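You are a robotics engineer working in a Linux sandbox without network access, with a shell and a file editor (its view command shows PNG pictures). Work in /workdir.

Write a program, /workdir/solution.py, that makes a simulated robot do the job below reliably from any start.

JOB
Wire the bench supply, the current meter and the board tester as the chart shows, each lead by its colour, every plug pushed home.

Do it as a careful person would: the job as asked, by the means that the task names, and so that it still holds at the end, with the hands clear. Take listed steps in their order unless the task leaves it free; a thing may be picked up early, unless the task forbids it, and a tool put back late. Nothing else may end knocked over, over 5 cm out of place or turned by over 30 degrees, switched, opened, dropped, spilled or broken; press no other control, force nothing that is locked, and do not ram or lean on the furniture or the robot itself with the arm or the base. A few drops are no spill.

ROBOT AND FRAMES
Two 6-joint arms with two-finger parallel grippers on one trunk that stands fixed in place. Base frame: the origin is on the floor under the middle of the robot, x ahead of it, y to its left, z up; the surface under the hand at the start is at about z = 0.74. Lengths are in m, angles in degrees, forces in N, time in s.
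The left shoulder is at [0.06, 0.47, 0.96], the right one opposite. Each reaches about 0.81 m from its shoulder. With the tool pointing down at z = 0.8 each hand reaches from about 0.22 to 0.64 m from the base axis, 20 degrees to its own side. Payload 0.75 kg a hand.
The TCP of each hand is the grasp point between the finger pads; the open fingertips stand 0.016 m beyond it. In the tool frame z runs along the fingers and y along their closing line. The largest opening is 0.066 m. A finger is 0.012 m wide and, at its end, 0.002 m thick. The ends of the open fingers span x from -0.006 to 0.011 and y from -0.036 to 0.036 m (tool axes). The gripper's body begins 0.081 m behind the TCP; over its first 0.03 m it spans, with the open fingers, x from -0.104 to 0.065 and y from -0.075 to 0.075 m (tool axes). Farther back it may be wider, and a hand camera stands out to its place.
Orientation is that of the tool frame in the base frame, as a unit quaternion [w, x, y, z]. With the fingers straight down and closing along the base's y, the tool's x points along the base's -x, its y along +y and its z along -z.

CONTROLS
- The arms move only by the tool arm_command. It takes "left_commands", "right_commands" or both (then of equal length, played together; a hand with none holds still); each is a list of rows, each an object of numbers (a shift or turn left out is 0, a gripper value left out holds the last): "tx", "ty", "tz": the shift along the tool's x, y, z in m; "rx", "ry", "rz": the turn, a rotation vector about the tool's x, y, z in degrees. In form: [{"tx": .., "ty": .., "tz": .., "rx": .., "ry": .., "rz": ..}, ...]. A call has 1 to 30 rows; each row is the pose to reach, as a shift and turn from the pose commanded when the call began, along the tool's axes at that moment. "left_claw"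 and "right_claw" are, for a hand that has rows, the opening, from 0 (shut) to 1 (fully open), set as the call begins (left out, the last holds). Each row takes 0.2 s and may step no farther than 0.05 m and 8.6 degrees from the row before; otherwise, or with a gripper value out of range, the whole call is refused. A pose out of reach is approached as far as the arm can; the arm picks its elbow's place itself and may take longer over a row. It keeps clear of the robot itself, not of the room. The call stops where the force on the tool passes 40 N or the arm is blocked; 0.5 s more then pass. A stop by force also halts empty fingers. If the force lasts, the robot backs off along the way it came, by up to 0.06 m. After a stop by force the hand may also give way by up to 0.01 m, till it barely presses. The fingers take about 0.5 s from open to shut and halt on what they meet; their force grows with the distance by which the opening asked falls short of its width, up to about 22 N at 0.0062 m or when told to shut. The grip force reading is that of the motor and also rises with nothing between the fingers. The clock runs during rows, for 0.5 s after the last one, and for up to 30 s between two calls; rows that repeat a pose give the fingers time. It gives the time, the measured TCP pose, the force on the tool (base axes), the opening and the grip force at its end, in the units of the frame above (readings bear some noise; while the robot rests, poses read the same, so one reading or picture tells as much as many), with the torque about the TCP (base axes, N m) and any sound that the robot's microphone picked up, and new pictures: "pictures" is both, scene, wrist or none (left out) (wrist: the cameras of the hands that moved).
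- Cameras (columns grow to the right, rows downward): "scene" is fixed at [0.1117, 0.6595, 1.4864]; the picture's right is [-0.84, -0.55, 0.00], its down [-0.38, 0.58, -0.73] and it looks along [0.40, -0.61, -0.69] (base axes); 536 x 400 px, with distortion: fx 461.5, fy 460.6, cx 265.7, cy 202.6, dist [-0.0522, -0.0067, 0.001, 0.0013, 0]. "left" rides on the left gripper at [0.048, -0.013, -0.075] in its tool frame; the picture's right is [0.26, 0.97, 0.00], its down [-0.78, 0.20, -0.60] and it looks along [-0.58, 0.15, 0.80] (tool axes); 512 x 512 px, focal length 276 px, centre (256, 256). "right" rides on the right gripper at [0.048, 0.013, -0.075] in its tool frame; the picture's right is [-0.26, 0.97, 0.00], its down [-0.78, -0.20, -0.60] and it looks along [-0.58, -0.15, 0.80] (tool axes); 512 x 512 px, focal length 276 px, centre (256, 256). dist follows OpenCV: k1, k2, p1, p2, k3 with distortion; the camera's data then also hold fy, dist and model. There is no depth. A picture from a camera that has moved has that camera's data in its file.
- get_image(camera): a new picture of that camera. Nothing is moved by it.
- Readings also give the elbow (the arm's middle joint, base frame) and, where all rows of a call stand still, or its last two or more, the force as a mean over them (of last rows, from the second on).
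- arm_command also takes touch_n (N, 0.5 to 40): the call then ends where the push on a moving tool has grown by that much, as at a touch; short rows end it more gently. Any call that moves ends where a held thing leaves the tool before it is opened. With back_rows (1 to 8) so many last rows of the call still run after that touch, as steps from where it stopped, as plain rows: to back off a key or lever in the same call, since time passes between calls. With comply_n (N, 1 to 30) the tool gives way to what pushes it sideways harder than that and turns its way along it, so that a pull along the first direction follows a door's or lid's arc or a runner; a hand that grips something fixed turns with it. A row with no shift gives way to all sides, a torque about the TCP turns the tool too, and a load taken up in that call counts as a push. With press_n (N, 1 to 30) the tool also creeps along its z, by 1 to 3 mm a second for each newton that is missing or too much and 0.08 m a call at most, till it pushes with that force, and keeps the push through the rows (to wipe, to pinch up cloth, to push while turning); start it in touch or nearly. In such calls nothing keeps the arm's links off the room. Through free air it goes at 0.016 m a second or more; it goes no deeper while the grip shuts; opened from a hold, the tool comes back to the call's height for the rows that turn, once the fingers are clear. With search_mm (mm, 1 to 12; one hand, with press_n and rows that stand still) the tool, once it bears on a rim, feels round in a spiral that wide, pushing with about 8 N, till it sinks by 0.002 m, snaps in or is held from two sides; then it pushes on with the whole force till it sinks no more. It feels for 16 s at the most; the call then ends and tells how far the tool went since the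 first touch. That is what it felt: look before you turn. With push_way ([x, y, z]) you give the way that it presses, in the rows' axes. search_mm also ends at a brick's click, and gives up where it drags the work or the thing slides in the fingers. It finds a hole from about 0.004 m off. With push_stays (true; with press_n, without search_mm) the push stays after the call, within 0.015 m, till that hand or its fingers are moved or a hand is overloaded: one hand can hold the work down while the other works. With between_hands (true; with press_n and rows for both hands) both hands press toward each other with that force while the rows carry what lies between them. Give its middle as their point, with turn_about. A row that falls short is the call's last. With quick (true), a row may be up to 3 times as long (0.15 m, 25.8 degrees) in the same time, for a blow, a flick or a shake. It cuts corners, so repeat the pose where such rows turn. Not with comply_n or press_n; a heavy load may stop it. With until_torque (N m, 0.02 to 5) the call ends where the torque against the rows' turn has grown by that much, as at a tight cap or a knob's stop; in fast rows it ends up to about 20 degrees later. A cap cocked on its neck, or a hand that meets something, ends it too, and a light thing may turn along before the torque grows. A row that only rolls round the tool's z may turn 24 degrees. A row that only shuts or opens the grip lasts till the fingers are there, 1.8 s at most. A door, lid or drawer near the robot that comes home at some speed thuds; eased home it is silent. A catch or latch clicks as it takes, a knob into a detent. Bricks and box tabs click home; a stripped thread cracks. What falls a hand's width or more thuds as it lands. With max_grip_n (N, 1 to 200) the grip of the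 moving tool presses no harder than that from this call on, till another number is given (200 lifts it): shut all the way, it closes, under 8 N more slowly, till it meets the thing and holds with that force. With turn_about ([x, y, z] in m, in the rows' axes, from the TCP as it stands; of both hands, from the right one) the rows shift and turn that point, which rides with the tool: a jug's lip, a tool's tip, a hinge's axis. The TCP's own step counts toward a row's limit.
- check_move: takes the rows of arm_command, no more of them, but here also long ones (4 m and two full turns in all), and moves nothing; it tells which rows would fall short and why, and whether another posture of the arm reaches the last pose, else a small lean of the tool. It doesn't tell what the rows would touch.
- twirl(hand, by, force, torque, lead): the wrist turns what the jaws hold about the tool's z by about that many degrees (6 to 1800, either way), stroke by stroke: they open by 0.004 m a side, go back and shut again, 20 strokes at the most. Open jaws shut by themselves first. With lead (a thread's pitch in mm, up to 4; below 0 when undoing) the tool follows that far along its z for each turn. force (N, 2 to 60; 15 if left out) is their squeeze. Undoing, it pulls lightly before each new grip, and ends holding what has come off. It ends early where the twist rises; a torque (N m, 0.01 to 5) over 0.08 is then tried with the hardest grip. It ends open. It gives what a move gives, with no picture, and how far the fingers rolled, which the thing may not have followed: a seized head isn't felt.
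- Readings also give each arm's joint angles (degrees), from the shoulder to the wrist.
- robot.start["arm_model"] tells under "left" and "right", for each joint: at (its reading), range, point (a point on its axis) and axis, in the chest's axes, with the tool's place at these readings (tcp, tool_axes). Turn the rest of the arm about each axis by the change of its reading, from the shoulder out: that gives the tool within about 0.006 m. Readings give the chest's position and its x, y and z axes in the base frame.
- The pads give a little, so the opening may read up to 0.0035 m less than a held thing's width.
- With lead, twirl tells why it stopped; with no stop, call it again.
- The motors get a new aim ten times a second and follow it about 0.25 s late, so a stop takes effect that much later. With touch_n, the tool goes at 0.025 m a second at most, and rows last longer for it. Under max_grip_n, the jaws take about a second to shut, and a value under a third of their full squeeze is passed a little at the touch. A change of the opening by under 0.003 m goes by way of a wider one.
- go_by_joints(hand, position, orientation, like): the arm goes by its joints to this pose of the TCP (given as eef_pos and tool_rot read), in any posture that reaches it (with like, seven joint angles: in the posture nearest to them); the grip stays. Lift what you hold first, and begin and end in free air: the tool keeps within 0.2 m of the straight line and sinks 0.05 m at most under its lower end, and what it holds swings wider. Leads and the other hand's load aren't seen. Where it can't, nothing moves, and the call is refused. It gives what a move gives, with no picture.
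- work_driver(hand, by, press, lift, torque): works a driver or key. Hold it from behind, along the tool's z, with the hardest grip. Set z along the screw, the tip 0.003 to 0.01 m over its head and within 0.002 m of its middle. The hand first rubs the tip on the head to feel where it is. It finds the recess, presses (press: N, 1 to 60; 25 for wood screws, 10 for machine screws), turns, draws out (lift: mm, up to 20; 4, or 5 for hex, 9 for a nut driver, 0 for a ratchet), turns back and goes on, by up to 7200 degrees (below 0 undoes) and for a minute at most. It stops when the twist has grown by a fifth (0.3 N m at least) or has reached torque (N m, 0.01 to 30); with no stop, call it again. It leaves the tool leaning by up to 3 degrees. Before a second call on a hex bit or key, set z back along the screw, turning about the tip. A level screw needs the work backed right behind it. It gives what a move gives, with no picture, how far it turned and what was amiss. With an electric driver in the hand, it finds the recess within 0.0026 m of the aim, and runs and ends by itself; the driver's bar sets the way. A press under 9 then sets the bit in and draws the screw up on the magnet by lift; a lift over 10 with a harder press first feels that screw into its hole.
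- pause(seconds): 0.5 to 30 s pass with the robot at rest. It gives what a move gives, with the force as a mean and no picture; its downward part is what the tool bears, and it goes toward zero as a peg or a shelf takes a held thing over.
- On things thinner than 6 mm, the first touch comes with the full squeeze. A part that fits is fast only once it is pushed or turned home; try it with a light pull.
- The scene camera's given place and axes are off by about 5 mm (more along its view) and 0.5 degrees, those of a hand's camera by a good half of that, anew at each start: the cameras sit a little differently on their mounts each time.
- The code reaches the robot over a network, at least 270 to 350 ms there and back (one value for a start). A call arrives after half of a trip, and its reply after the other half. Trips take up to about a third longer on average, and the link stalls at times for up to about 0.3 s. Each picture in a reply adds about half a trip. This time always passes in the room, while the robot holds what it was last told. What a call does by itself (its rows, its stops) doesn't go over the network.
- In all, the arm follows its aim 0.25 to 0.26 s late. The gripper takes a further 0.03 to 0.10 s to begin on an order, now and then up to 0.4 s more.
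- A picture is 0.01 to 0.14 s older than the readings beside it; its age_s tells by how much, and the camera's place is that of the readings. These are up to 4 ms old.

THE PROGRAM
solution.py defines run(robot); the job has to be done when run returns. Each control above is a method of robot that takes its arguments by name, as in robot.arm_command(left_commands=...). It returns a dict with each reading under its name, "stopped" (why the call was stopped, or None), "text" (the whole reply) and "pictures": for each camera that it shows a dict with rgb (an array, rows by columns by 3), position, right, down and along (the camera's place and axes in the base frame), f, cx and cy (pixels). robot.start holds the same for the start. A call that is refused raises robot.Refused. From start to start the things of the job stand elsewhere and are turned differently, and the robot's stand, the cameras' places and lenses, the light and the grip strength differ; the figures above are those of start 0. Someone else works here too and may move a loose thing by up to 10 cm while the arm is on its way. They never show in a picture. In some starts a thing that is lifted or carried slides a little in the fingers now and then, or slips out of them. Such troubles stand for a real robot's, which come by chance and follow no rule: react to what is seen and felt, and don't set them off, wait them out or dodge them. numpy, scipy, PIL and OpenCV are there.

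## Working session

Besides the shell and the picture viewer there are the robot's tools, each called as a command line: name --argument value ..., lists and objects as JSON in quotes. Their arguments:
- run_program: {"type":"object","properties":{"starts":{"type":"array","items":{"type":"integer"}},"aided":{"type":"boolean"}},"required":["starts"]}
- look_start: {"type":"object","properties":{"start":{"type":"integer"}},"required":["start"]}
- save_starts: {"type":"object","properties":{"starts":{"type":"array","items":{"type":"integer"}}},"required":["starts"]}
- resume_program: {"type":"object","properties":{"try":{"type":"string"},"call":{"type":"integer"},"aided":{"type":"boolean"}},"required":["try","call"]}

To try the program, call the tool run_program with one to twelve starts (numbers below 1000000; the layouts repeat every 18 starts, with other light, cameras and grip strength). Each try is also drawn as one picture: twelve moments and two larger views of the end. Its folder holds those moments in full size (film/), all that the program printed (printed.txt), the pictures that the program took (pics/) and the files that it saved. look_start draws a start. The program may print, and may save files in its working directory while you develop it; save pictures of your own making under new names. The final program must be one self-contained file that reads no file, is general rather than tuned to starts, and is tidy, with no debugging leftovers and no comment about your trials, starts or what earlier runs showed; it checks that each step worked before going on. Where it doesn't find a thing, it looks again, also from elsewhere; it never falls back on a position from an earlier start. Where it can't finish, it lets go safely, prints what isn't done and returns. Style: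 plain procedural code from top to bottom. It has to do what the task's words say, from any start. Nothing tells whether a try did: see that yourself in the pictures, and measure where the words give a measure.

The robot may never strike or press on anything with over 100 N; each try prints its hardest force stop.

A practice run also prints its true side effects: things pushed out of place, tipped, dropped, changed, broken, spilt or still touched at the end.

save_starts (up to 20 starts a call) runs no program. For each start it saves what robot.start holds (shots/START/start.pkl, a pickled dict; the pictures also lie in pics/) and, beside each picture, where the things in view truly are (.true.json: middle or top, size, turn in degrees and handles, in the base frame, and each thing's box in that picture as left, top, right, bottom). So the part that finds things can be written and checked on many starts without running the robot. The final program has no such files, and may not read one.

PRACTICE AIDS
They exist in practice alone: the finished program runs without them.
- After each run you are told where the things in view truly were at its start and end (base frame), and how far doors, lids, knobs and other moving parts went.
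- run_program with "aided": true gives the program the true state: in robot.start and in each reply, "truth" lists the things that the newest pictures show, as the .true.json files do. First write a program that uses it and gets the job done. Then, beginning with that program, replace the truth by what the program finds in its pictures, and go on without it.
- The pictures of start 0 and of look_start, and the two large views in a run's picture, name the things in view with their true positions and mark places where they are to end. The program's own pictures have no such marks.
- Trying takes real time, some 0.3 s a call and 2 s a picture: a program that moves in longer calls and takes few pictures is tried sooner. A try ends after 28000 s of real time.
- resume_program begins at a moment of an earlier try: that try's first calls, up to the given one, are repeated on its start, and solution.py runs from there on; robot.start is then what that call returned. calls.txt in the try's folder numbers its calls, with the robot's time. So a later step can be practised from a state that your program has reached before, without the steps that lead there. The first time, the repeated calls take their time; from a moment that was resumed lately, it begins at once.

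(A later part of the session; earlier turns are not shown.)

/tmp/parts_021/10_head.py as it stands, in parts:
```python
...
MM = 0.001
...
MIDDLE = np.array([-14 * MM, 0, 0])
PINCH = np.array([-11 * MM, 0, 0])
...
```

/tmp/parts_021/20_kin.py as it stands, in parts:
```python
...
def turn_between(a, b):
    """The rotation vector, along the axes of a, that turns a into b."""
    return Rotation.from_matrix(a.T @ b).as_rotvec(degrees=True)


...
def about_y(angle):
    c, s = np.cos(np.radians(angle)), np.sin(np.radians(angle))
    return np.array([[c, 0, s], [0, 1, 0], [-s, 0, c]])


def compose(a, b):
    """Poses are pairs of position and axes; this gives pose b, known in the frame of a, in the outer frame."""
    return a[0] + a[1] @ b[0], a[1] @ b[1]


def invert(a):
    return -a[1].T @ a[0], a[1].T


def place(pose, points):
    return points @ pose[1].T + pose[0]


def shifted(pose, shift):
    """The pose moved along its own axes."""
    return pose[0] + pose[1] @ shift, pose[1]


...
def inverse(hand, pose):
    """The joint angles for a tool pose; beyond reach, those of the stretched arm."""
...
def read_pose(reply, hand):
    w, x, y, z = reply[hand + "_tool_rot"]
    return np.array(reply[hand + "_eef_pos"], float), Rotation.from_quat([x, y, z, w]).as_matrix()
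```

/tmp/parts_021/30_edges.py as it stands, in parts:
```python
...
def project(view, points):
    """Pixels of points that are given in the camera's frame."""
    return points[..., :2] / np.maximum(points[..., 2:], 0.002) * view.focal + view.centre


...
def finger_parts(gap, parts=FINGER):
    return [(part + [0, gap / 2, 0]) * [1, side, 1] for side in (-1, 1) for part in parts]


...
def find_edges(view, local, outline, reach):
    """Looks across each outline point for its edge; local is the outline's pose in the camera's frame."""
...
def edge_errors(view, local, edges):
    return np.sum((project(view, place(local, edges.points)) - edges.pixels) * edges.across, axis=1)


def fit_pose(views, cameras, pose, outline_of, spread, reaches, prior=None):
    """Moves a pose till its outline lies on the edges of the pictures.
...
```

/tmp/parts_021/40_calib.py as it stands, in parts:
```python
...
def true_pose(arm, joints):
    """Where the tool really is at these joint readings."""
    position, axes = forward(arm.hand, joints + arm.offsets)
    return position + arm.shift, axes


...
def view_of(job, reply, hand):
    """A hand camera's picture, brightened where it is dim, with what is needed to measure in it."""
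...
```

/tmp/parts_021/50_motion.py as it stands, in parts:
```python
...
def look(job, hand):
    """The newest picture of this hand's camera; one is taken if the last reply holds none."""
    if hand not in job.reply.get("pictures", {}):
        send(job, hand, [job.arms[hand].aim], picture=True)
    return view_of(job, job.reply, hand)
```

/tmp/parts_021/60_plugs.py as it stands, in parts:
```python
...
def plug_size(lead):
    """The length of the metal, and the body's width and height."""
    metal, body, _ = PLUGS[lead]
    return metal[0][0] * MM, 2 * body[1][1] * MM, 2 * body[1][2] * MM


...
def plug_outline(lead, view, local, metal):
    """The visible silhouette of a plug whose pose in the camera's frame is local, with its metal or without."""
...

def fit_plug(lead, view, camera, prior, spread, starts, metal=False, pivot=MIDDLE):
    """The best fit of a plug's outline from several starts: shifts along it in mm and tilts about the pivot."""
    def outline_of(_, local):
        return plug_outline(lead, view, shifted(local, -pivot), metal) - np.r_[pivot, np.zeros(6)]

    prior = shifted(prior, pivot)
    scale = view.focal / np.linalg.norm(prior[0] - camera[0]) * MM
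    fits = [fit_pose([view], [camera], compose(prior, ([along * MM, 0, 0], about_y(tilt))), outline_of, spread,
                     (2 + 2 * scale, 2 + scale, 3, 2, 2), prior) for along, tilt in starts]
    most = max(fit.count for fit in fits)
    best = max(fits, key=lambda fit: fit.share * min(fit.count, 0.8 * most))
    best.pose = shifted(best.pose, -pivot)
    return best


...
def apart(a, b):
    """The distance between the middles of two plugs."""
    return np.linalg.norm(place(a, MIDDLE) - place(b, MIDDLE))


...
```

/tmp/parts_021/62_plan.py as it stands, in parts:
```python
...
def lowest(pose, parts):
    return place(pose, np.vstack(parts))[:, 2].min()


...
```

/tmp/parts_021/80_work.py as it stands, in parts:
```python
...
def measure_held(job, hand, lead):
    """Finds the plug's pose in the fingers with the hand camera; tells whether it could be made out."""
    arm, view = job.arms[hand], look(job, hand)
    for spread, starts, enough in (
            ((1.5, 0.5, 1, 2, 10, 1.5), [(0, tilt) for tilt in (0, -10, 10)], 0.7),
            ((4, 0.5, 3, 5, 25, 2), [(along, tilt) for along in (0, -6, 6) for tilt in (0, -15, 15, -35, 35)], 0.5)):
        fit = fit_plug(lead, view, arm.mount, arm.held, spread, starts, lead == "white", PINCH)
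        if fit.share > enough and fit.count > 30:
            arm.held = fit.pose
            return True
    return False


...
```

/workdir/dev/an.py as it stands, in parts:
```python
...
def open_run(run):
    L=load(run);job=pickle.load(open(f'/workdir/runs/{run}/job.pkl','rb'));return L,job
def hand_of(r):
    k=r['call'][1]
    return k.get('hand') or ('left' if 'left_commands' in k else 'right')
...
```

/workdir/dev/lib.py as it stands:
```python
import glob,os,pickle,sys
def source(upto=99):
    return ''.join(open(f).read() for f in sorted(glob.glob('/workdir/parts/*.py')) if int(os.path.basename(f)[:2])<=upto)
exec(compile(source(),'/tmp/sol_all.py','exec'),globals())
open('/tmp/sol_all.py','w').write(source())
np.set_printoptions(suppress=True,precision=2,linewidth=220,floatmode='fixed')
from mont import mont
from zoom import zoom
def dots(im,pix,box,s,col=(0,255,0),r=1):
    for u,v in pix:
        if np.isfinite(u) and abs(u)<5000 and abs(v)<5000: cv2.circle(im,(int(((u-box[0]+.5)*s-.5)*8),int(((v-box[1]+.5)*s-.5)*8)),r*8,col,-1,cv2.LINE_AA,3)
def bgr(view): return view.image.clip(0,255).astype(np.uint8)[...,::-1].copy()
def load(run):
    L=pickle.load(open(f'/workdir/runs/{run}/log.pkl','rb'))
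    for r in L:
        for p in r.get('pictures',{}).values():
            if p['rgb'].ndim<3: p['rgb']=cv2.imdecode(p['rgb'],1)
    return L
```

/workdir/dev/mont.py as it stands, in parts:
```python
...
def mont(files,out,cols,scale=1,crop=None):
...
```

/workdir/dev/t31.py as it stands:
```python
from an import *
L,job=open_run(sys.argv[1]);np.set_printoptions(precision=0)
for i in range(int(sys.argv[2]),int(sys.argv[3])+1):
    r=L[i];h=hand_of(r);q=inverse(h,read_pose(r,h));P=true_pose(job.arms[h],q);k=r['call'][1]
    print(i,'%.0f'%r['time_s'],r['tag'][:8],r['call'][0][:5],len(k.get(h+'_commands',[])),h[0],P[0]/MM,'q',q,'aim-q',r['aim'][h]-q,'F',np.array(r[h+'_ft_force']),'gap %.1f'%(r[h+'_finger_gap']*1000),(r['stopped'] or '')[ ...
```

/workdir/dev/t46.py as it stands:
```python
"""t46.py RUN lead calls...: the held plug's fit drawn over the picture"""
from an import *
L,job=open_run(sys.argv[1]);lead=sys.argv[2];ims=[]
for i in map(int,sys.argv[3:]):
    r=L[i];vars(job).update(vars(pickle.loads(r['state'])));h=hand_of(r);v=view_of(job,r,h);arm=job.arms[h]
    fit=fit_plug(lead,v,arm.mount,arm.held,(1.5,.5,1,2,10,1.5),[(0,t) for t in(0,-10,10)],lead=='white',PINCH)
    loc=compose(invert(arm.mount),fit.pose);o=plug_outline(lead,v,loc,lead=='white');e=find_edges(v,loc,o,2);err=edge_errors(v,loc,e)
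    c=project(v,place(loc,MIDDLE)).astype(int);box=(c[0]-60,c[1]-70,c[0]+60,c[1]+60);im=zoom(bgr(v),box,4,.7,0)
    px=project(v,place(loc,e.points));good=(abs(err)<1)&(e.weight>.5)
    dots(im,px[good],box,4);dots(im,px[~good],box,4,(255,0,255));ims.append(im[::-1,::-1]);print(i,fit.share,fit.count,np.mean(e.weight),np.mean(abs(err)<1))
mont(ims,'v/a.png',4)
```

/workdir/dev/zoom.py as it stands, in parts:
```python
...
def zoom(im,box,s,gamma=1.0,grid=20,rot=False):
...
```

View /workdir/runs/021_start71/film.png

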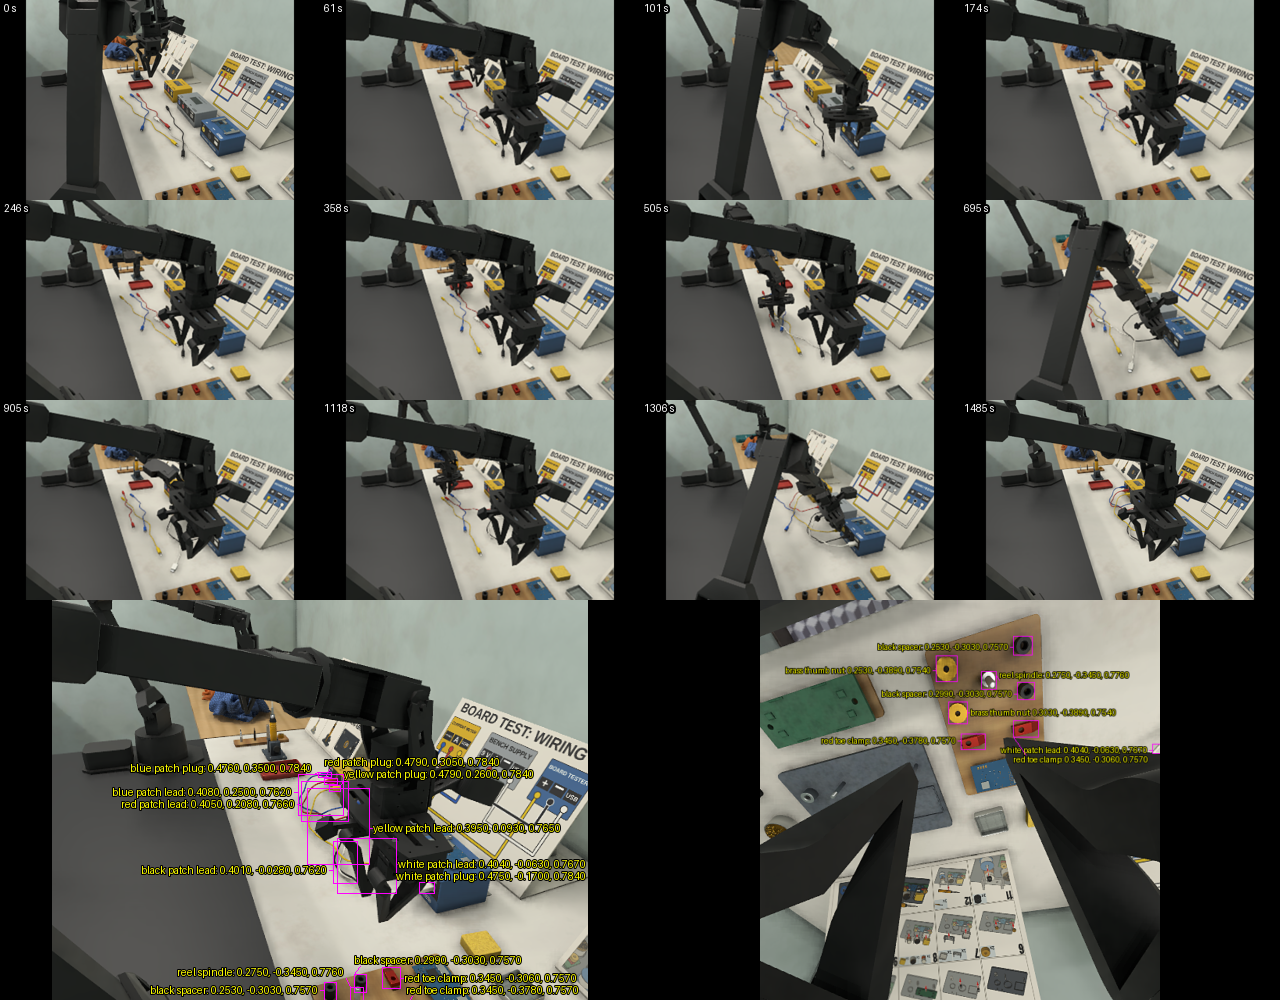

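```bash
cd /workdir; python3 dev/ev.py 021_start56 133 156; python3 dev/t31.py 021_start56 137 146; python3 dev/ev.py 021_start56 321 356; python3 dev/t31.py 021_start56 339 348; grep -h "force on the tool" runs/021_start56/calls.txt | cut -c1-300 | head
```

```text
133 plug_in black-tester
133   take black-tester -> right p30 r0 direct
133     direct_grip  -> right p25 r6 direct
133     look_again (482.8,-196.6 h-92) -> (494.3,-222.6 h-51) 105/0.45 124/0.34 117/0.26 118/0.11
135     direct_grip  -> right p30 r0 direct
135     look_again (494.3,-222.6 h-51) -> (495.8,-229.2 h-49) 110/0.14 49/0.43 123/0.26 120/0.50
136     cable_beside  -> False
136     pick_up  -> False 136/1.00
143       close_on  -> False  gap 15.0 off [-0.6 -0.9  0.7]
143         !  stopped in row 1 (right hand): the force on the tool passed its limit at 40 N (the readings are from after the stop); the commanded pos
147     direct_grip  -> right p30 r0 direct
147     look_again (495.8,-229.2 h-49) -> (494.8,-229.4 h-50) 129/0.24 130/0.42 126/0.27 120/1.00
148     cable_beside  -> False
148     pick_up  -> True 136/1.00
155       close_on  -> True  gap 10.9 off [-0.8  1.2  0.6]
137 424 pick_up arm_c 2 r [ 484. -218.  772.] q [ 42.  44.  85. -37.  60. 108.] aim-q [-0. -2. -0. -0. -0. -0.] F [ 4.  4. -4.] gap 20.0  
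138 425 pick_up arm_c 2 r [ 486. -219.  772.] q [ 42.  44.  85. -37.  60. 108.] aim-q [-0. -2. -1. -0.  0. -0.] F [ 1.  3. -5.] gap 20.0  
139 426 pick_up arm_c 2 r [ 487. -217.  774.] q [ 42.  44.  84. -37.  60. 108.] aim-q [ 0. -2. -0. -0. -0. -0.] F [ 1.  1. -5.] gap 20.0  
140 427 pick_up arm_c 2 r [ 487. -217.  775.] q [ 42.  44.  84. -37.  60. 108.] aim-q [-0. -2.  0. -0. -0. -0.] F [ 8.  7. -5.] gap 20.0  
141 428 pick_up arm_c 1 r [ 487. -217.  775.] q [ 42.  44.  84. -37.  60. 108.] aim-q [-0. -2.  0. -0. -0. -0.] F [ 8.  8. -4.] gap 20.0  
142 431 pick_up arm_c 9 r [ 486. -217.  758.] q [ 42.  46.  84. -38.  58. 109.] aim-q [-0. -0. -1. -0. -0.  0.] F [-10.  -6.   7.] gap 20.7  
143 432 close_on arm_c 4 r [ 485. -218.  758.] q [ 42.  46.  84. -38.  58. 109.] aim-q [0. 0. 0. 0. 0. 0.] F [ 2.  1. -3.] gap 15.0 stopped in row 1 (right hand): 
144 433 take go_by 0 r [ 485. -218.  758.] q [ 42.  46.  84. -37.  59. 109.] aim-q [ 0. -1. -0. -0. -0.  0.] F [-1. -1. -1.] gap 12.0  
145 435 take arm_c 4 r [ 484. -218.  758.] q [ 42.  46.  84. -37.  59. 109.] aim-q [-0. -1. -0. -0. -0.  0.] F [-4. -5.  0.] gap 22.0  
146 437 take arm_c 6 r [ 480. -214.  798.] q [ 42.  41.  84. -35.  63. 106.] aim-q [ 0. -2. -0.  0.  0. -0.] F [ 4.  4. -6.] gap 22.0  
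321 clear_apron yellow
321 plug_in blue-supply
321   take blue-supply -> left p30 r0 direct
321     direct_grip  -> left p30 r0 direct
321     look_again (336.7,-132.6 h-84) -> (334.5,-133.9 h-86) 121/0.99 120/0.74 120/0.99 121/0.99
322     cable_beside  -> False
322     pick_up  -> True 135/1.00
329       close_on  -> True  gap 11.3 off [ 4.1 -2.   2.5]
331   insert  -> False
331   put_down  -> None  [(426.5,58.7 h0)]
335   take blue-supply -> left p30 r0 direct
335     direct_grip  -> left p30 r0 direct
335     look_again (426.5,58.7 h0) -> (426.9,60.6 h0) 120/1.00 119/0.51 111/0.38 120/1.00
336     cable_beside  -> False
336     pick_up  -> False 135/1.00
343       close_on  -> False  gap 10.8 off [ 0.  -2.5  1.6]
343         !  stopped in row 1 (left hand): the force on the tool passed its limit at 40 N (the readings are from after the stop); the commanded pose
347     direct_grip  -> left p30 r0 direct
347     look_again (426.9,60.6 h0) -> (426.2,58.1 h-1) 121/1.00 123/0.36 113/0.46 121/1.00
348     cable_beside  -> False
348     pick_up  -> True 135/1.00
355       close_on  -> True  gap 10.7 off [ 1.3 -0.4  1.5]
339 833 pick_up arm_c 2 l [412.  61. 773.] q [ 58.  43.  86. -37.  39.  87.] aim-q [ 0. -2.  0. -1. -0.  1.] F [ 2. -3. -5.] gap 20.2  
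340 834 pick_up arm_c 2 l [412.  59. 774.] q [ 58.  43.  86. -38.  39.  88.] aim-q [ 0. -2. -1. -1. -0.  1.] F [ 0. -0. -5.] gap 20.2  
341 835 pick_up arm_c 1 l [413.  59. 774.] q [ 58.  43.  86. -37.  39.  87.] aim-q [ 0. -2. -1. -1. -0.  1.] F [-1. -1. -4.] gap 20.2  
342 839 pick_up arm_c 11 l [412.  59. 759.] q [ 59.  45.  86. -40.  37.  90.] aim-q [-0. -0.  0. -0. -0.  0.] F [-5.  7. 12.] gap 19.7  
343 840 close_on arm_c 4 l [412.  58. 759.] q [ 59.  45.  86. -40.  37.  90.] aim-q [0. 0. 0. 0. 0. 0.] F [-0. -1.  2.] gap 10.8 stopped in row 1 (left hand):  
344 841 take go_by 0 l [412.  58. 759.] q [ 59.  45.  86. -40.  37.  90.] aim-q [ 0. -1. -0. -0. -0.  0.] F [0. 0. 1.] gap 10.8  
345 843 take arm_c 4 l [413.  58. 760.] q [ 59.  45.  86. -40.  37.  90.] aim-q [ 0. -1. -0.  0.  0. -1.] F [ 1.  0. -0.] gap 21.9  
346 845 take arm_c 6 l [406.  61. 800.] q [ 59.  39.  87. -37.  41.  87.] aim-q [ 0. -2. -0.  0. -0. -0.] F [  6. -10.  -4.] gap 21.9  
347 846 look_aga arm_c 3 l [396.  62. 807.] q [ 60.  38.  89. -36.  42.  87.] aim-q [ 0. -2. -0.  0.  0. -0.] F [  5. -10.  -5.] gap 20.0  
348 849 pick_up arm_c 7 l [410.  59. 774.] q [ 59.  43.  86. -38.  38.  87.] aim-q [-0. -0. -1. -0. -0. -0.] F [-4.  5.  4.] gap 20.0  
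```

```bash
cd /workdir && cat > dev/t52.py <<'E'
from an import *
rows=[]
for run in sorted(glob.glob('runs/02*')):
    L=pickle.load(open(run+'/log.pkl','rb'));job=pickle.load(open(run+'/job.pkl','rb'))
    for i,r in enumerate(L):
        if r['tag']=='close_on' and L[i-1]['tag']=='pick_up':
            h=hand_of(r);p=L[i-1];P=true_pose(job.arms[h],inverse(h,read_pose(p,h)));low=lowest(P,finger_parts(p[h+'_finger_gap']))-job.table
            Q=true_pose(job.arms[h],inverse(h,read_pose(r,h)))
            rows.append((bool(r['stopped']),p[h+'_ft_force'][2],low*1000,np.degrees(np.arcsin(P[1][2,1])),r[h+'_ft_force'][2],(Q[0][2]-P[0][2])*1000,r[h+'_finger_gap']*1000))
            if r['stopped']: print(run[9:],i,h,np.array(rows[-1][1:]).round(1),r['stopped'][:24])
A=np.array(rows);print(len(A));print(np.percentile(A[A[:,0]==0][:,1:],[5,25,50,75,95],axis=0))
E
python3 dev/t52.py
```

```text
start11 102 right [ 7.30  0.70  0.60  1.70  0.00 15.00] stopped in row 1 (right 
start15 54 right [ 8.10  0.30  0.30  3.60  0.00 14.80] stopped in row 1 (right 
start15 117 right [ 7.80  0.70 -0.20 -0.10  0.10 10.90] stopped in row 1 (right 
start46 230 left [ 7.70  0.50 -0.30 -1.10  0.20 22.00] stopped in row 1 (left h
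start46 336 right [14.10 -0.00  0.00  3.10 -0.10 14.60] stopped in row 1 (right 
start56 143 right [ 6.80  0.40  0.20 -3.10  0.20 15.00] stopped in row 1 (right 
start56 343 left [12.50  1.10 -0.10  2.00  0.50 10.80] stopped in row 1 (left h
396
[[  3.24  -0.93 -11.86   2.84  -0.70  10.70]
 [  6.20  -0.05  -0.20   5.50  -0.20  10.90]
 [  8.10   0.42  -0.03   7.60  -0.07  11.00]
 [ 10.30   0.95   0.14  10.20   0.01  11.30]
 [ 14.50   3.42   0.63  14.32   0.18  15.10]]
```

```bash
cd /workdir && grep -ho "limit at [0-9]* N" runs/*/events.txt | sort | uniq -c; python3 dev/ev.py 021_start64 102 215 | grep -v "_grip \|cable_beside -> False"; python3 dev/ev.py 021_start68 296 350 | grep "push\|measure"; python3 dev/ev.py 021_start64 393 445 | grep "push\|measure"
```

```text
     14 limit at 40 N
102 plug_in red-meter
102   take red-meter -> right p15 r0 FETCH
102     look_again (332.9,451.8 h82) -> None 79/0.29 120/0.15
103     survey [red] -> None  [(458.2,-147.4 h-21)]
107     direct_grip
107     look_again (458.2,-147.4 h-21) -> (457.5,-146.5 h-20) 121/1.00 123/0.58 121/1.00
108     cable_beside  -> False
108     pick_up  -> True 141/1.00
112       close_on  -> True  gap 10.9 off [-0.3  0.4  0. ]
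114   put_down  -> None  [(380.5,101.7 h30)]
118   take red-meter -> left p15 r0 FETCH
118     look_again (380.5,101.7 h30) -> (384.0,93.0 h24) 125/0.79 137/0.15 126/0.31 120/0.06
120     cable_beside  -> True
120     look_again (384.0,93.0 h24) -> (383.6,92.8 h24) 117/0.97 126/0.58 122/0.18 117/0.97
121     pick_up  -> True 142/0.91
128       close_on  -> True  gap 10.9 off [-0.7  0.3 -1.1]
130   put_down  -> None  [(380.5,203.5 h0)]
134   take red-meter -> left p30 r0 direct
134     look_again (380.5,203.5 h0) -> (378.0,206.7 h-1) 75/0.18 70/0.35 120/0.51 122/0.98
135     pick_up  -> False 133/0.98
142       close_on  -> True  gap 11.2 off [-2.6 -0.6  0.2]
146     look_again (378.0,206.7 h-1) -> (375.0,201.9 h-0) 125/0.65 77/0.28 68/0.41 134/0.16
147     pick_up  -> True 130/1.00
154       close_on  -> True  gap 10.8 off [ 1.4 -1.   0.3]
156   insert  -> True
158     measure_held  -> True 50/0.92 [-0.2  0.   0.9] [-0.5 10.5 -0.5]
159     measure_held  -> True 50/0.57 52/0.77 [-0.6  0.1  2.1] [-0.4 10.7  0.2]
159     push  -> 10.7
177     measure_held  -> True 51/0.81 [-0.1 -0.  -0.2] [-0.2 -0.8  0. ]
180   make_fast red-meter -> False
180     inspect red-meter -> (-6.5,-0.2,-0.0 h-1) 132/0.92
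182     grip_seated  -> True
185       close_on  -> True  gap 10.9 off [-2.1 -0.1 -0.7]
186     push  -> 16.3
192       ! snap
197     inspect red-meter -> (0.3,-0.5,0.1 h-1) 125/0.72
198 survey [black red white blue yellow] -> None  [(311.9,-192.0 h-90) (253.4,167.2 h103)] [] [(268.5,-220.4 h-95) (306.4,145.5 h84)] [(329.5,294.8 h8
209 clear_apron yellow
209 clear_apron white
209 clear_apron blue
209 plug_in black-supply
209   take black-supply -> right p30 r0 direct
209     look_again (253.4,167.2 h103) -> (253.1,167.6 h103) 119/1.00 124/0.32 121/0.40 121/1.00
210     cable_beside  -> False
210     pick_up  -> True 136/0.99
309     measure_held  -> True 99/1.00 [ 0.3 -0.  -0.1] [ 0.6 -1.3  0.7]
310     measure_held  -> True 109/0.82 [0.9 0.2 0.8] [ 0.9 -7.2  2.2]
310     push  -> 2.5
323     measure_held  -> True 99/0.94 [-1.2 -0.  -0.4] [-0.5  7.6 -2.2]
326     measure_held  -> True 109/0.81 [1.  0.1 0.7] [ 0.4 -7.2  2. ]
326     push  -> 1.9
338     measure_held  -> True 107/0.76 [-0.3  0.1  0.1] [ 0.5 -0.1  0.2]
341     measure_held  -> True 99/0.99 [-0.5 -0.3 -0.8] [-1.2  6.4 -2.2]
341     push  -> 10.0
406     measure_held  -> True 100/0.99 [ 0.1 -0.   0.2] [ 0.3 -1.3 -0. ]
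407     measure_held  -> True 110/0.85 [1.5 0.  0.4] [ 0.9 -9.   1.9]
407     push  -> 3.7
420     measure_held  -> True 97/0.89 [-1.8  0.2  0.2] [-0.4  9.6 -1.5]
423     measure_held  -> True 100/1.00 [ 0.5 -0.2 -0.3] [-0.6 -0.6 -0.4]
423     push  -> 10.3
```

```bash
cd /workdir && for r in runs/02*; do awk -v r=${r#runs/} '/ take |plug_in/{lead=$3} /measure_held/{if(lead~/white/) print r,$1,$5,$6,$(NF-2),$(NF-1),$NF}' $r/events.txt; done | tr -d '[]' | awk '{a=$(NF-1); if(a>3||a<-3) print}' ; python3 dev/t46.py 021_start68 white 308 309 322 325 337 340 && cp v/a.png v/b.png; python3 dev/t46.py 021_start64 white 405 406 419 422; python3 - <<'E'
import cv2,numpy as np
a,b=cv2.imread('/workdir/v/b.png'),cv2.imread('/workdir/v/a.png');cv2.imwrite('/workdir/v/a.png',cv2.resize(np.vstack([a,b]),None,fx=.75,fy=.75,interpolation=cv2.INTER_AREA))
E
```

```text
020_start11 222 104/0.67 117/0.66 2.4 -16.7 3.6
020_start11 254 81/0.78  0.6 10.7 0.2
020_start19 309 115/0.94 0.7 1.3 -7.6 1.6
020_start19 338 117/0.89 -0.7 -1.1 -4.1 0.4
020_start22 318 104/0.88 -0. -0.2 -4.4 -0.1
020_start35 300 125/0.78 0.7 0.8 -10.3 1.9
020_start46 311 103/0.94 0.1 0.3 -5.1 0.6
020_start46 353 110/0.68 105/0.65 2.9 -10.5 4.2
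020_start48 326 105/0.93 -0.2 0. -3.2 0.4
020_start8 297 119/0.86 -2.6 -0.3 -3.2 0.5
020_start9 244 115/0.73  -0.1 -4.9 0.8
020_start9 269 109/0.73  0.4 -4.4 1.4
020_start9 270 104/0.87 -0.3 0.2 3.1 -0.9
021_start55 262 115/0.88  0.6 -4. 0.5
021_start55 292 114/0.81  -0.1 -3.4 0.9
021_start55 293 105/0.86 -0.9 -0.2 3.3 -0.5
021_start60 388 111/0.92  0.1 -4. 0.1
021_start64 375 114/0.99  0.3 -3.9 0.9
021_start64 407 110/0.85 1.5 0.9 -9. 1.9
021_start64 420 97/0.89 -1.8 -0.4 9.6 -1.5
021_start68 310 109/0.82 0.9 0.9 -7.2 2.2
021_start68 323 99/0.94 -1.2 -0.5 7.6 -2.2
021_start68 326 109/0.81 1. -7.2 2. 
021_start68 341 99/0.99 -0.5 -1.2 6.4 -2.2
021_start70 286 107/0.80  0.4 -3.8 1.6
021_start70 311 101/0.96  0.4 -3.2 1.5
308 1.0 99 1.0 1.0
309 0.8166530081256084 109 0.899853740627977 0.8899082568807339
405 0.9861390932401021 100 0.9962735072771709 0.99
406 0.8452092963637728 110 0.9033412709380642 0.9181818181818182Traceback (most recent call last):
  File "/workdir/dev/t46.py", line 5, in <module>
    r=L[i];vars(job).update(vars(pickle.loads(r['state'])));h=hand_of(r);v=view_of(job,r,h);arm=job.arms[h]
                                              ~^^^^^^^^^
KeyError: 'state'
Traceback (most recent call last):
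  File "/workdir/dev/t46.py", line 5, in <module>
    r=L[i];vars(job).update(vars(pickle.loads(r['state'])));h=hand_of(r);v=view_of(job,r,h);arm=job.arms[h]
                                              ~^^^^^^^^^
KeyError: 'state'
Traceback (most recent call last):
  File "<stdin>", line 2, in <module>
ValueError: all the input array dimensions except for the concatenation axis must match exactly, but along dimension 1, the array at index 0 has size 1536 and the array at index 1 has size 1320
```

View /workdir/v/a.png

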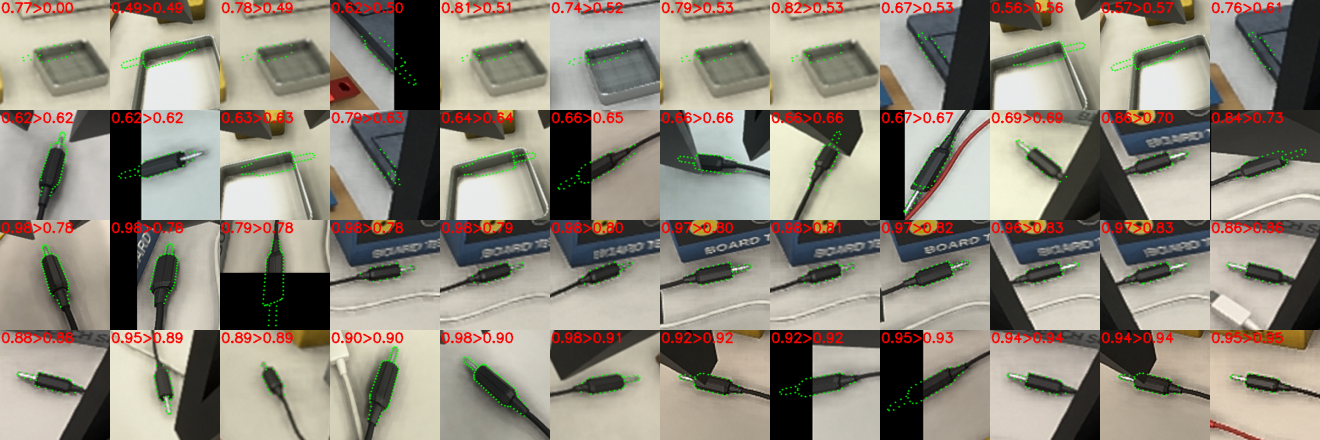

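```bash
cd /workdir && cat > dev/t53.py <<'E'
"""t53.py run:event ...: held fits (three starts) at measure_held events"""
from an import *
ims=[];cur=None
for a in sys.argv[2:]:
    run,i=a.split(':');i=int(i);lead=sys.argv[1]
    if run!=cur: L,job=open_run(run);cur=run
    i=i-1 if L[i-1].get('pictures') else i
    r=L[i];vars(job).update(vars(pickle.loads(r['state'])));h=hand_of(r);v=view_of(job,r,h);arm=job.arms[h]
    F=[fit_plug(lead,v,arm.mount,arm.held,(1.5,.5,1,2,10,1.5),[(0,t)],lead=='white',PINCH) for t in(0,-10,10)]
    fit=fit_plug(lead,v,arm.mount,arm.held,(1.5,.5,1,2,10,1.5),[(0,t) for t in(0,-10,10)],lead=='white',PINCH)
    print(a,[(f.count,round(f.share,2),round(turn_between(arm.held[1],f.pose[1])[1],1)) for f in F+[fit]])
    for pose in (arm.held,fit.pose):
        loc=compose(invert(arm.mount),pose);o=plug_outline(lead,v,loc,lead=='white');e=find_edges(v,loc,o,2);err=edge_errors(v,loc,e)
        c=project(v,place(compose(invert(arm.mount),arm.held),MIDDLE)).astype(int);box=(c[0]-50,c[1]-55,c[0]+50,c[1]+65);im=zoom(bgr(v),box,3,.7,0)
        px=project(v,place(loc,e.points));good=(abs(err)<1)&(e.weight>.5)
        dots(im,px[good],box,3);dots(im,px[~good],box,3,(255,0,255));ims.append(im[::-1,::-1])
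mont(ims,'v/a.png',6)
E
python3 dev/t53.py white 021_start68:310 021_start64:407 020_start35:300 020_start11:222 020_start46:353 020_start19:309
```

```text
021_start68:310 [(90, 0.77, np.float64(4.3)), (109, 0.82, np.float64(-7.2)), (91, 0.75, np.float64(4.3)), (109, 0.82, np.float64(-7.2))]
021_start64:407 [(91, 0.73, np.float64(4.2)), (110, 0.85, np.float64(-9.0)), (91, 0.73, np.float64(4.2)), (110, 0.85, np.float64(-9.0))]
020_start35:300 [(118, 0.75, np.float64(2.0)), (125, 0.78, np.float64(-10.3)), (104, 0.56, np.float64(11.1)), (125, 0.78, np.float64(-10.3))]
020_start11:222 [(105, 0.7, np.float64(0.2)), (115, 0.66, np.float64(-10.5)), (105, 0.7, np.float64(0.2)), (105, 0.7, np.float64(0.2))]
020_start46:353 [(91, 0.68, np.float64(4.8)), (110, 0.7, np.float64(-10.2)), (91, 0.67, np.float64(4.8)), (110, 0.7, np.float64(-10.2))]
020_start19:309 [(107, 0.78, np.float64(0.2)), (115, 0.95, np.float64(-7.5)), (115, 0.95, np.float64(-7.5)), (115, 0.95, np.float64(-7.5))]
```

View /workdir/v/a.png

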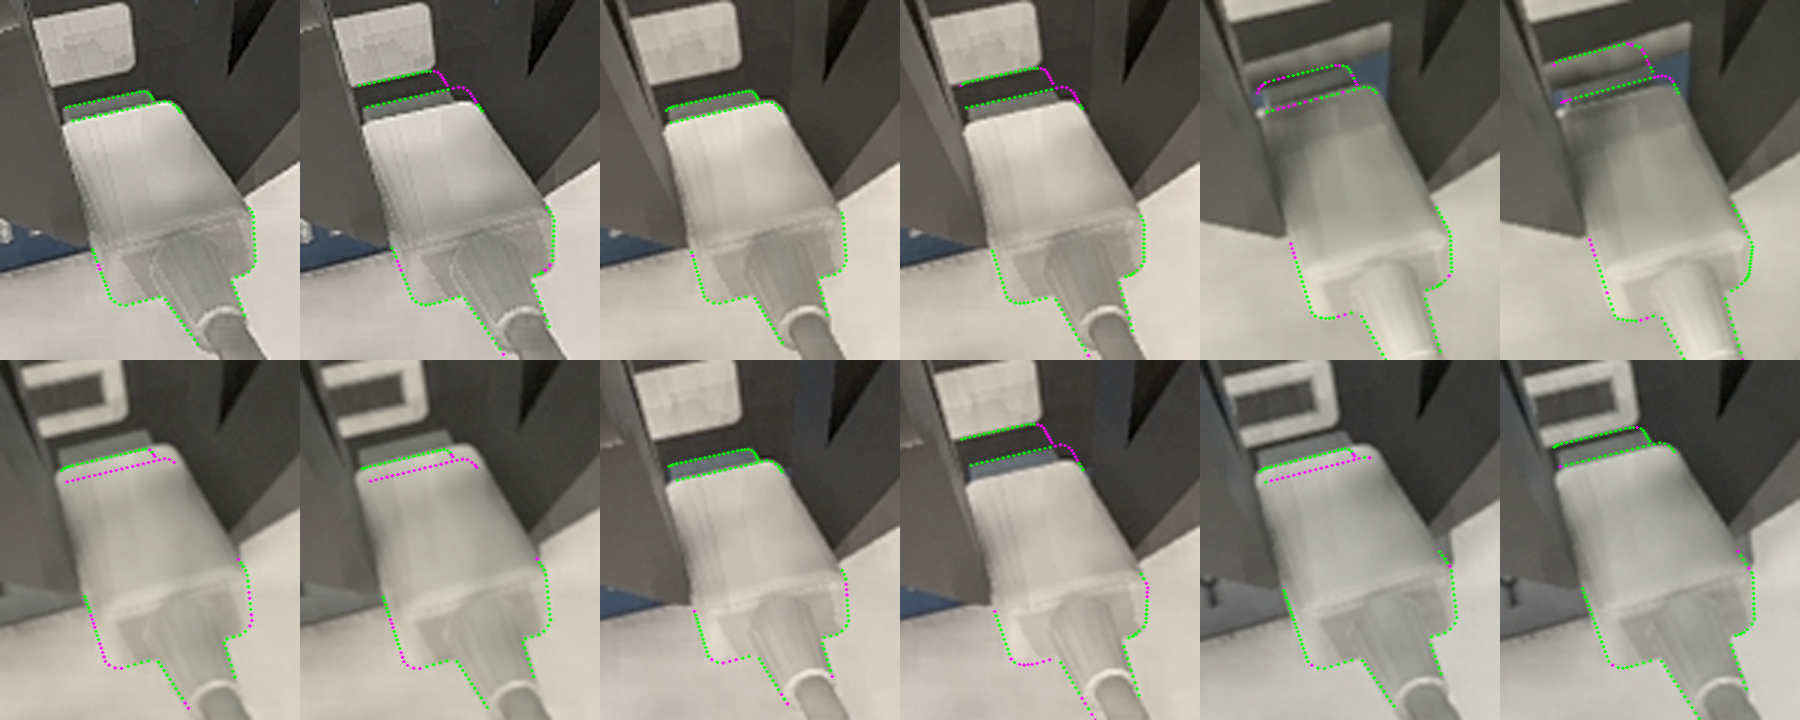

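```bash
cd /workdir && cat > dev/t54.py <<'E'
"""collect held-plug pictures"""
from an import *
S=[]
for run in [r[5:] for r in sorted(glob.glob('runs/02[0-9]_*'))]:
    L=pickle.load(open(f'runs/{run}/log.pkl','rb'));lead=None
    for l in open(f'runs/{run}/events.txt'):
        w=l.split()
        if len(w)>2 and w[1] in('take','plug_in'): lead=w[2].split('-')[0]
        if len(w)>2 and w[1]=='measure_held':
            i=int(w[0]);i=i-1 if L[i-1].get('pictures') else i
            S.append((run,i,lead,L[i]))
pickle.dump(S,open('/tmp/held.pkl','wb'));print(len(S))
E
python3 dev/t54.py
cat > dev/t55.py <<'E'
from an import *
import time
S=[s for s in pickle.load(open('/tmp/held.pkl','rb')) if (s[2]=='white')==(sys.argv[1]=='white')][::int(sys.argv[2])]
def multi(lead,view,camera,prior,spread,starts,metal,pivot):
    def outline_of(_, local): return plug_outline(lead, view, shifted(local, -pivot), metal) - np.r_[pivot, np.zeros(6)]
    prior = shifted(prior, pivot);scale = view.focal / np.linalg.norm(prior[0] - camera[0]) * MM
    fits=[fit_pose([view], [camera], compose(prior, ([0,0,z*MM], about_y(tilt))), outline_of, spread,(3,2,2) if fine else (2 + 2 * scale, 2 + scale, 3, 2, 2), prior) for fine,z,tilt in starts]
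    for f in fits: f.pose=shifted(f.pose,-pivot)
    return fits
ST=[(0,0,0),(0,0,-10),(0,0,10)]+[(1,z,t) for z in(0,-1,1) for t in(0,-4,4,-8,8,-12,12)]
out=[]
for run,i,lead,r in S:
    job=pickle.loads(r['state']);h=hand_of(r);r['pictures'][h]['rgb']=cv2.imdecode(r['pictures'][h]['rgb'],1);v=view_of(job,r,h);arm=job.arms[h]
    out.append((run,i,lead,v,arm,multi(lead,v,arm.mount,arm.held,(1.5,.5,1,2,10,1.5),ST,lead=='white',PINCH)))
pickle.dump(out,open(f'/tmp/heldfit_{sys.argv[1]}.pkl','wb'))
E
(time python3 dev/t55.py white 1) 2>&1 | grep real & python3 dev/t55.py other 4; wait
cat > dev/t56.py <<'E'
from an import *
def best(F):
    most=max(f.count for f in F);return max(F,key=lambda f:f.share*min(f.count,.8*most))
for kind in('white','other'):
    O=pickle.load(open(f'/tmp/heldfit_{kind}.pkl','rb'));print(kind,len(O))
    tip=lambda o,f:place(f.pose,np.array([plug_size(o[2])[0],0,0]))
    for name,sel in (('old',range(3)),('+fine0',range(4)),('+fine0,4,8',range(8)),('+fine z0',range(10)),('all',range(24))):
        B=[best([o[5][k] for k in sel]) for o in O];A=[best(o[5]) for o in O]
        d=np.array([np.linalg.norm(np.cross(tip(o,a)-tip(o,b),a.pose[1][:,0]))/MM for o,a,b in zip(O,A,B)])
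        print(name,'share %.3f'%np.mean([b.share for b in B]),'tip off >0.5:',(d>.5).sum(),'>1:',(d>1).sum(),'>2:',(d>2).sum())
E
python3 dev/t56.py
```

```text
503
real	0m22.331s
white 101
old share 0.901 tip off >0.5: 16 >1: 15 >2: 10
+fine0 share 0.911 tip off >0.5: 9 >1: 8 >2: 5
+fine0,4,8 share 0.921 tip off >0.5: 3 >1: 3 >2: 2
+fine z0 share 0.921 tip off >0.5: 3 >1: 3 >2: 2
all share 0.927 tip off >0.5: 0 >1: 0 >2: 0
other 101
old share 0.963 tip off >0.5: 0 >1: 0 >2: 0
+fine0 share 0.963 tip off >0.5: 0 >1: 0 >2: 0
+fine0,4,8 share 0.965 tip off >0.5: 0 >1: 0 >2: 0
+fine z0 share 0.965 tip off >0.5: 0 >1: 0 >2: 0
all share 0.967 tip off >0.5: 0 >1: 0 >2: 0
```

```bash
cd /workdir && cat > dev/t57.py <<'E'
from an import *
def best(F):
    most=max(f.count for f in F);return max(F,key=lambda f:f.share*min(f.count,.8*most))
O=pickle.load(open('/tmp/heldfit_white.pkl','rb'));ims=[]
tip=lambda o,f:place(f.pose,np.array([plug_size(o[2])[0],0,0]))
for o in O:
    a,b=best(o[5]),best(o[5][:3]);run,i,lead,v,arm,_=o
    if np.linalg.norm(np.cross(tip(o,a)-tip(o,b),a.pose[1][:,0]))>.5*MM or a.share<.78:
        loc=compose(invert(arm.mount),a.pose);ol=plug_outline(lead,v,loc,True);e=find_edges(v,loc,ol,2);err=edge_errors(v,loc,e)
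        c=project(v,place(loc,MIDDLE)).astype(int);box=(c[0]-45,c[1]-40,c[0]+45,c[1]+55);im=zoom(bgr(v),box,3,.7,0)
        px=project(v,place(loc,e.points));good=(abs(err)<1)&(e.weight>.5)
        dots(im,px[good],box,3);dots(im,px[~good],box,3,(255,0,255));im=im[::-1,::-1].copy();cv2.putText(im,f"{run[9:]}:{i} {b.share:.2f}>{a.share:.2f} k{[id(f) for f in o[5]].index(id(a))}",(2,275),0,.6,(0,0,255),2);ims.append(im)
mont(ims,'v/a.png',7,.9)
E
python3 dev/t57.py
```

```text
(no output)
```

View /workdir/v/a.png

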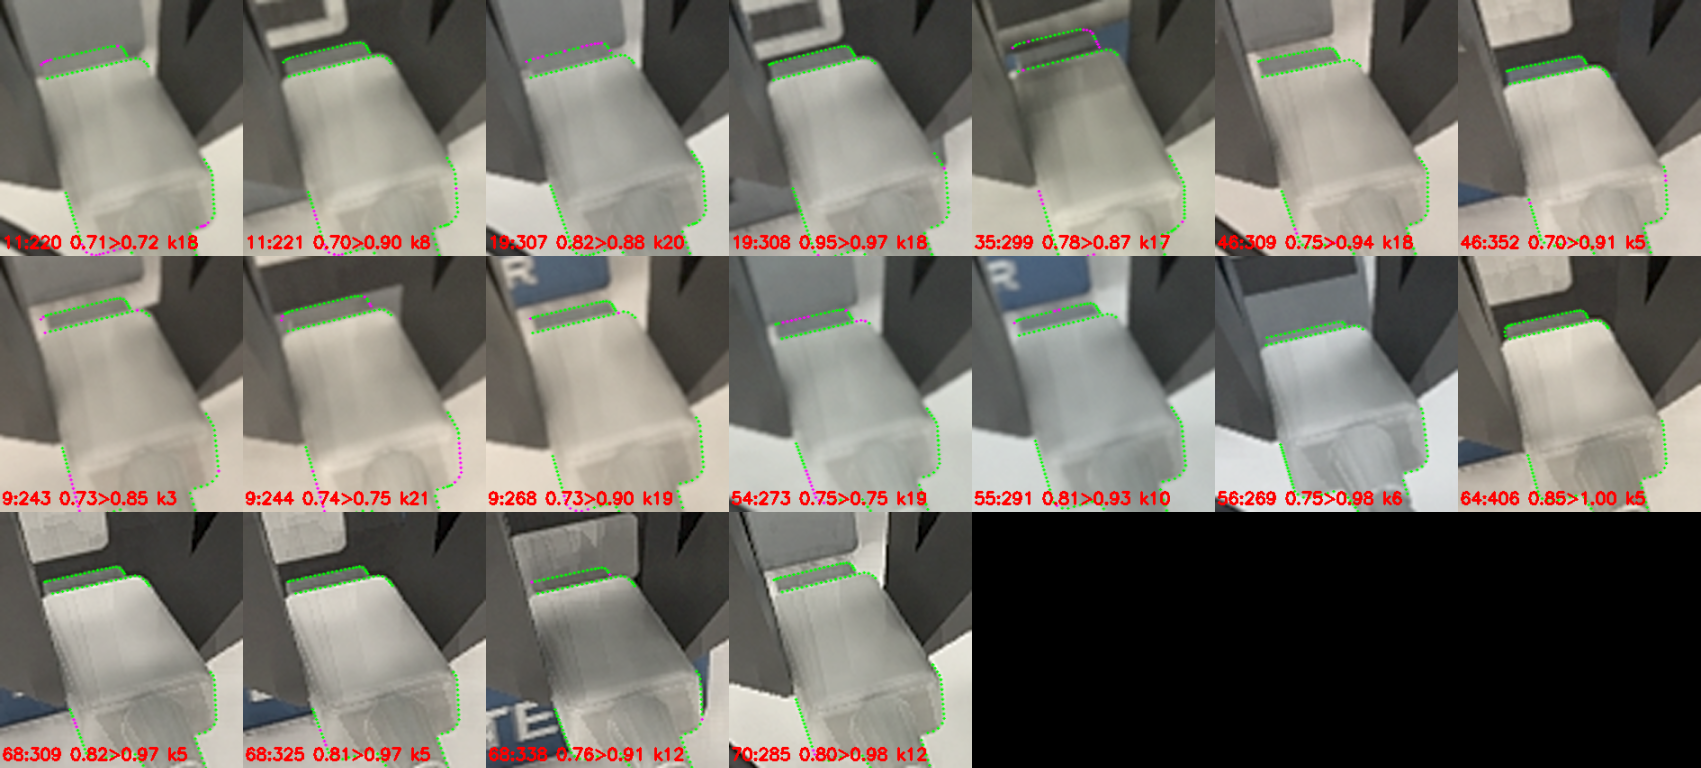

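```bash
cd /workdir && python3 - <<'E'
p='parts/60_plugs.py';s=open(p).read()
s=s.replace('''def fit_plug(lead, view, camera, prior, spread, starts, metal=False, pivot=MIDDLE):
    """The best fit of a plug's outline from several starts: shifts along it in mm and tilts about the pivot."""
''','''def fit_plug(lead, view, camera, prior, spread, starts, metal=False, pivot=MIDDLE, fine_starts=()):
    """The best fit of a plug's outline from several starts: shifts along it in mm and tilts about the pivot.

    Fine starts are shifted upward instead, and look for near edges only, which keeps parallel ones apart.
    """
''').replace('''    fits = [fit_pose([view], [camera], compose(prior, ([along * MM, 0, 0], about_y(tilt))), outline_of, spread,
                     (2 + 2 * scale, 2 + scale, 3, 2, 2), prior) for along, tilt in starts]
''','''    trials = [([along * MM, 0, 0], tilt, (2 + 2 * scale, 2 + scale, 3, 2, 2)) for along, tilt in starts]
    trials += [([0, 0, rise * MM], tilt, (3, 2, 2)) for rise, tilt in fine_starts]
    fits = [fit_pose([view], [camera], compose(prior, (shift, about_y(tilt))), outline_of, spread, reaches, prior)
            for shift, tilt, reaches in trials]
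''');open(p,'w').write(s)
p='parts/80_work.py';s=open(p).read()
s=s.replace('''    arm, view = job.arms[hand], look(job, hand)
    for spread''','''    arm, view = job.arms[hand], look(job, hand)
    fine_starts = [(rise, tilt) for rise in (0, -1, 1) for tilt in range(-12, 13, 4)]
    for spread''').replace('''starts, lead == "white", PINCH)''','''starts, lead == "white", PINCH, fine_starts)''');open(p,'w').write(s)
E
grep -n "survey" runs/021_start64/events.txt | head -3 | cut -c1-420 | sed 's/,74[0-9].[0-9]//g; s/ t-\?0//g'; python3 dev/t33.py 021_start64 red 0.333 0.44 $(seq 25 70); cp v/a.png v/b.png; python3 dev/t33.py 021_start64 red 0.435 -0.11 $(seq 25 70);python3 dev/pic.py 021_start64 4 0.7 $(seq 25 33) 102
```

```text
3:26 survey [black red white blue yellow] -> None  [(422.1,140.9 h88) (384.9,-222.4 h-96)] [(400.0,242.7 h88) (438.5,-118.6 h-74)] [(268.2,-220.2 h-95) (306.2,144.6 h83)] [(330.3,295.0 h82) (278.6,-68.1 h-97)] [(209.0,350.5 h90) (209.4,-140.5 h-90)]
24:63   survey [black red white blue yellow] -> None  [(253.6,166.9 h105) (313.0,-192.8 h-90)] [(400.2,242.9 h89) (332.9,451.8 h82)] [(268.4,-220.1 h-95) (306.1,144.8 h84)] [(278.7,-67.7 h-98) (330.2,295.1 h82)] [(208.5,350.5 h90) (209.6,-140.2 h-90)]
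41:103     survey [red] -> None  [(458.2,-147.4 h-21)]
67 [(0.84, array([330.00, 454.00]), 82), (0.66, array([321.00, 419.00]), -112)] F [(0.91, array([400.00, 243.00]), 89, 0), (0.72, array([333.00, 452.00]), 82, 0), (0.53, array([324.00, 363.00]), 160, 0)]
25 [] F []
26 [(1.0, array([ 438.00, -123.00]), -75), (0.82, array([425.00, -84.00]), 112)] F [(0.64, array([ 437.00, -120.00]), -76, 0)]
32 [(0.97, array([ 436.00, -118.00]), -75), (0.76, array([432.00, -80.00]), 90)] F [(0.66, array([ 439.00, -120.00]), -74, 0)]
33 [(1.0, array([ 438.00, -121.00]), -75), (0.77, array([425.00, -82.00]), 112)] F [(0.82, array([ 438.00, -119.00]), -74, 0)]
49 [(1.0, array([ 438.00, -123.00]), -75), (0.88, array([425.00, -85.00]), 120)] F [(1.0, array([ 438.00, -119.00]), -76, 0)]
55 [(0.57, array([ 449.00, -128.00]), -53)] F []
64 [(1.0, array([ 438.00, -121.00]), -75), (0.79, array([425.00, -82.00]), 112)] F [(0.64, array([ 438.00, -119.00]), -76, 0)]
```

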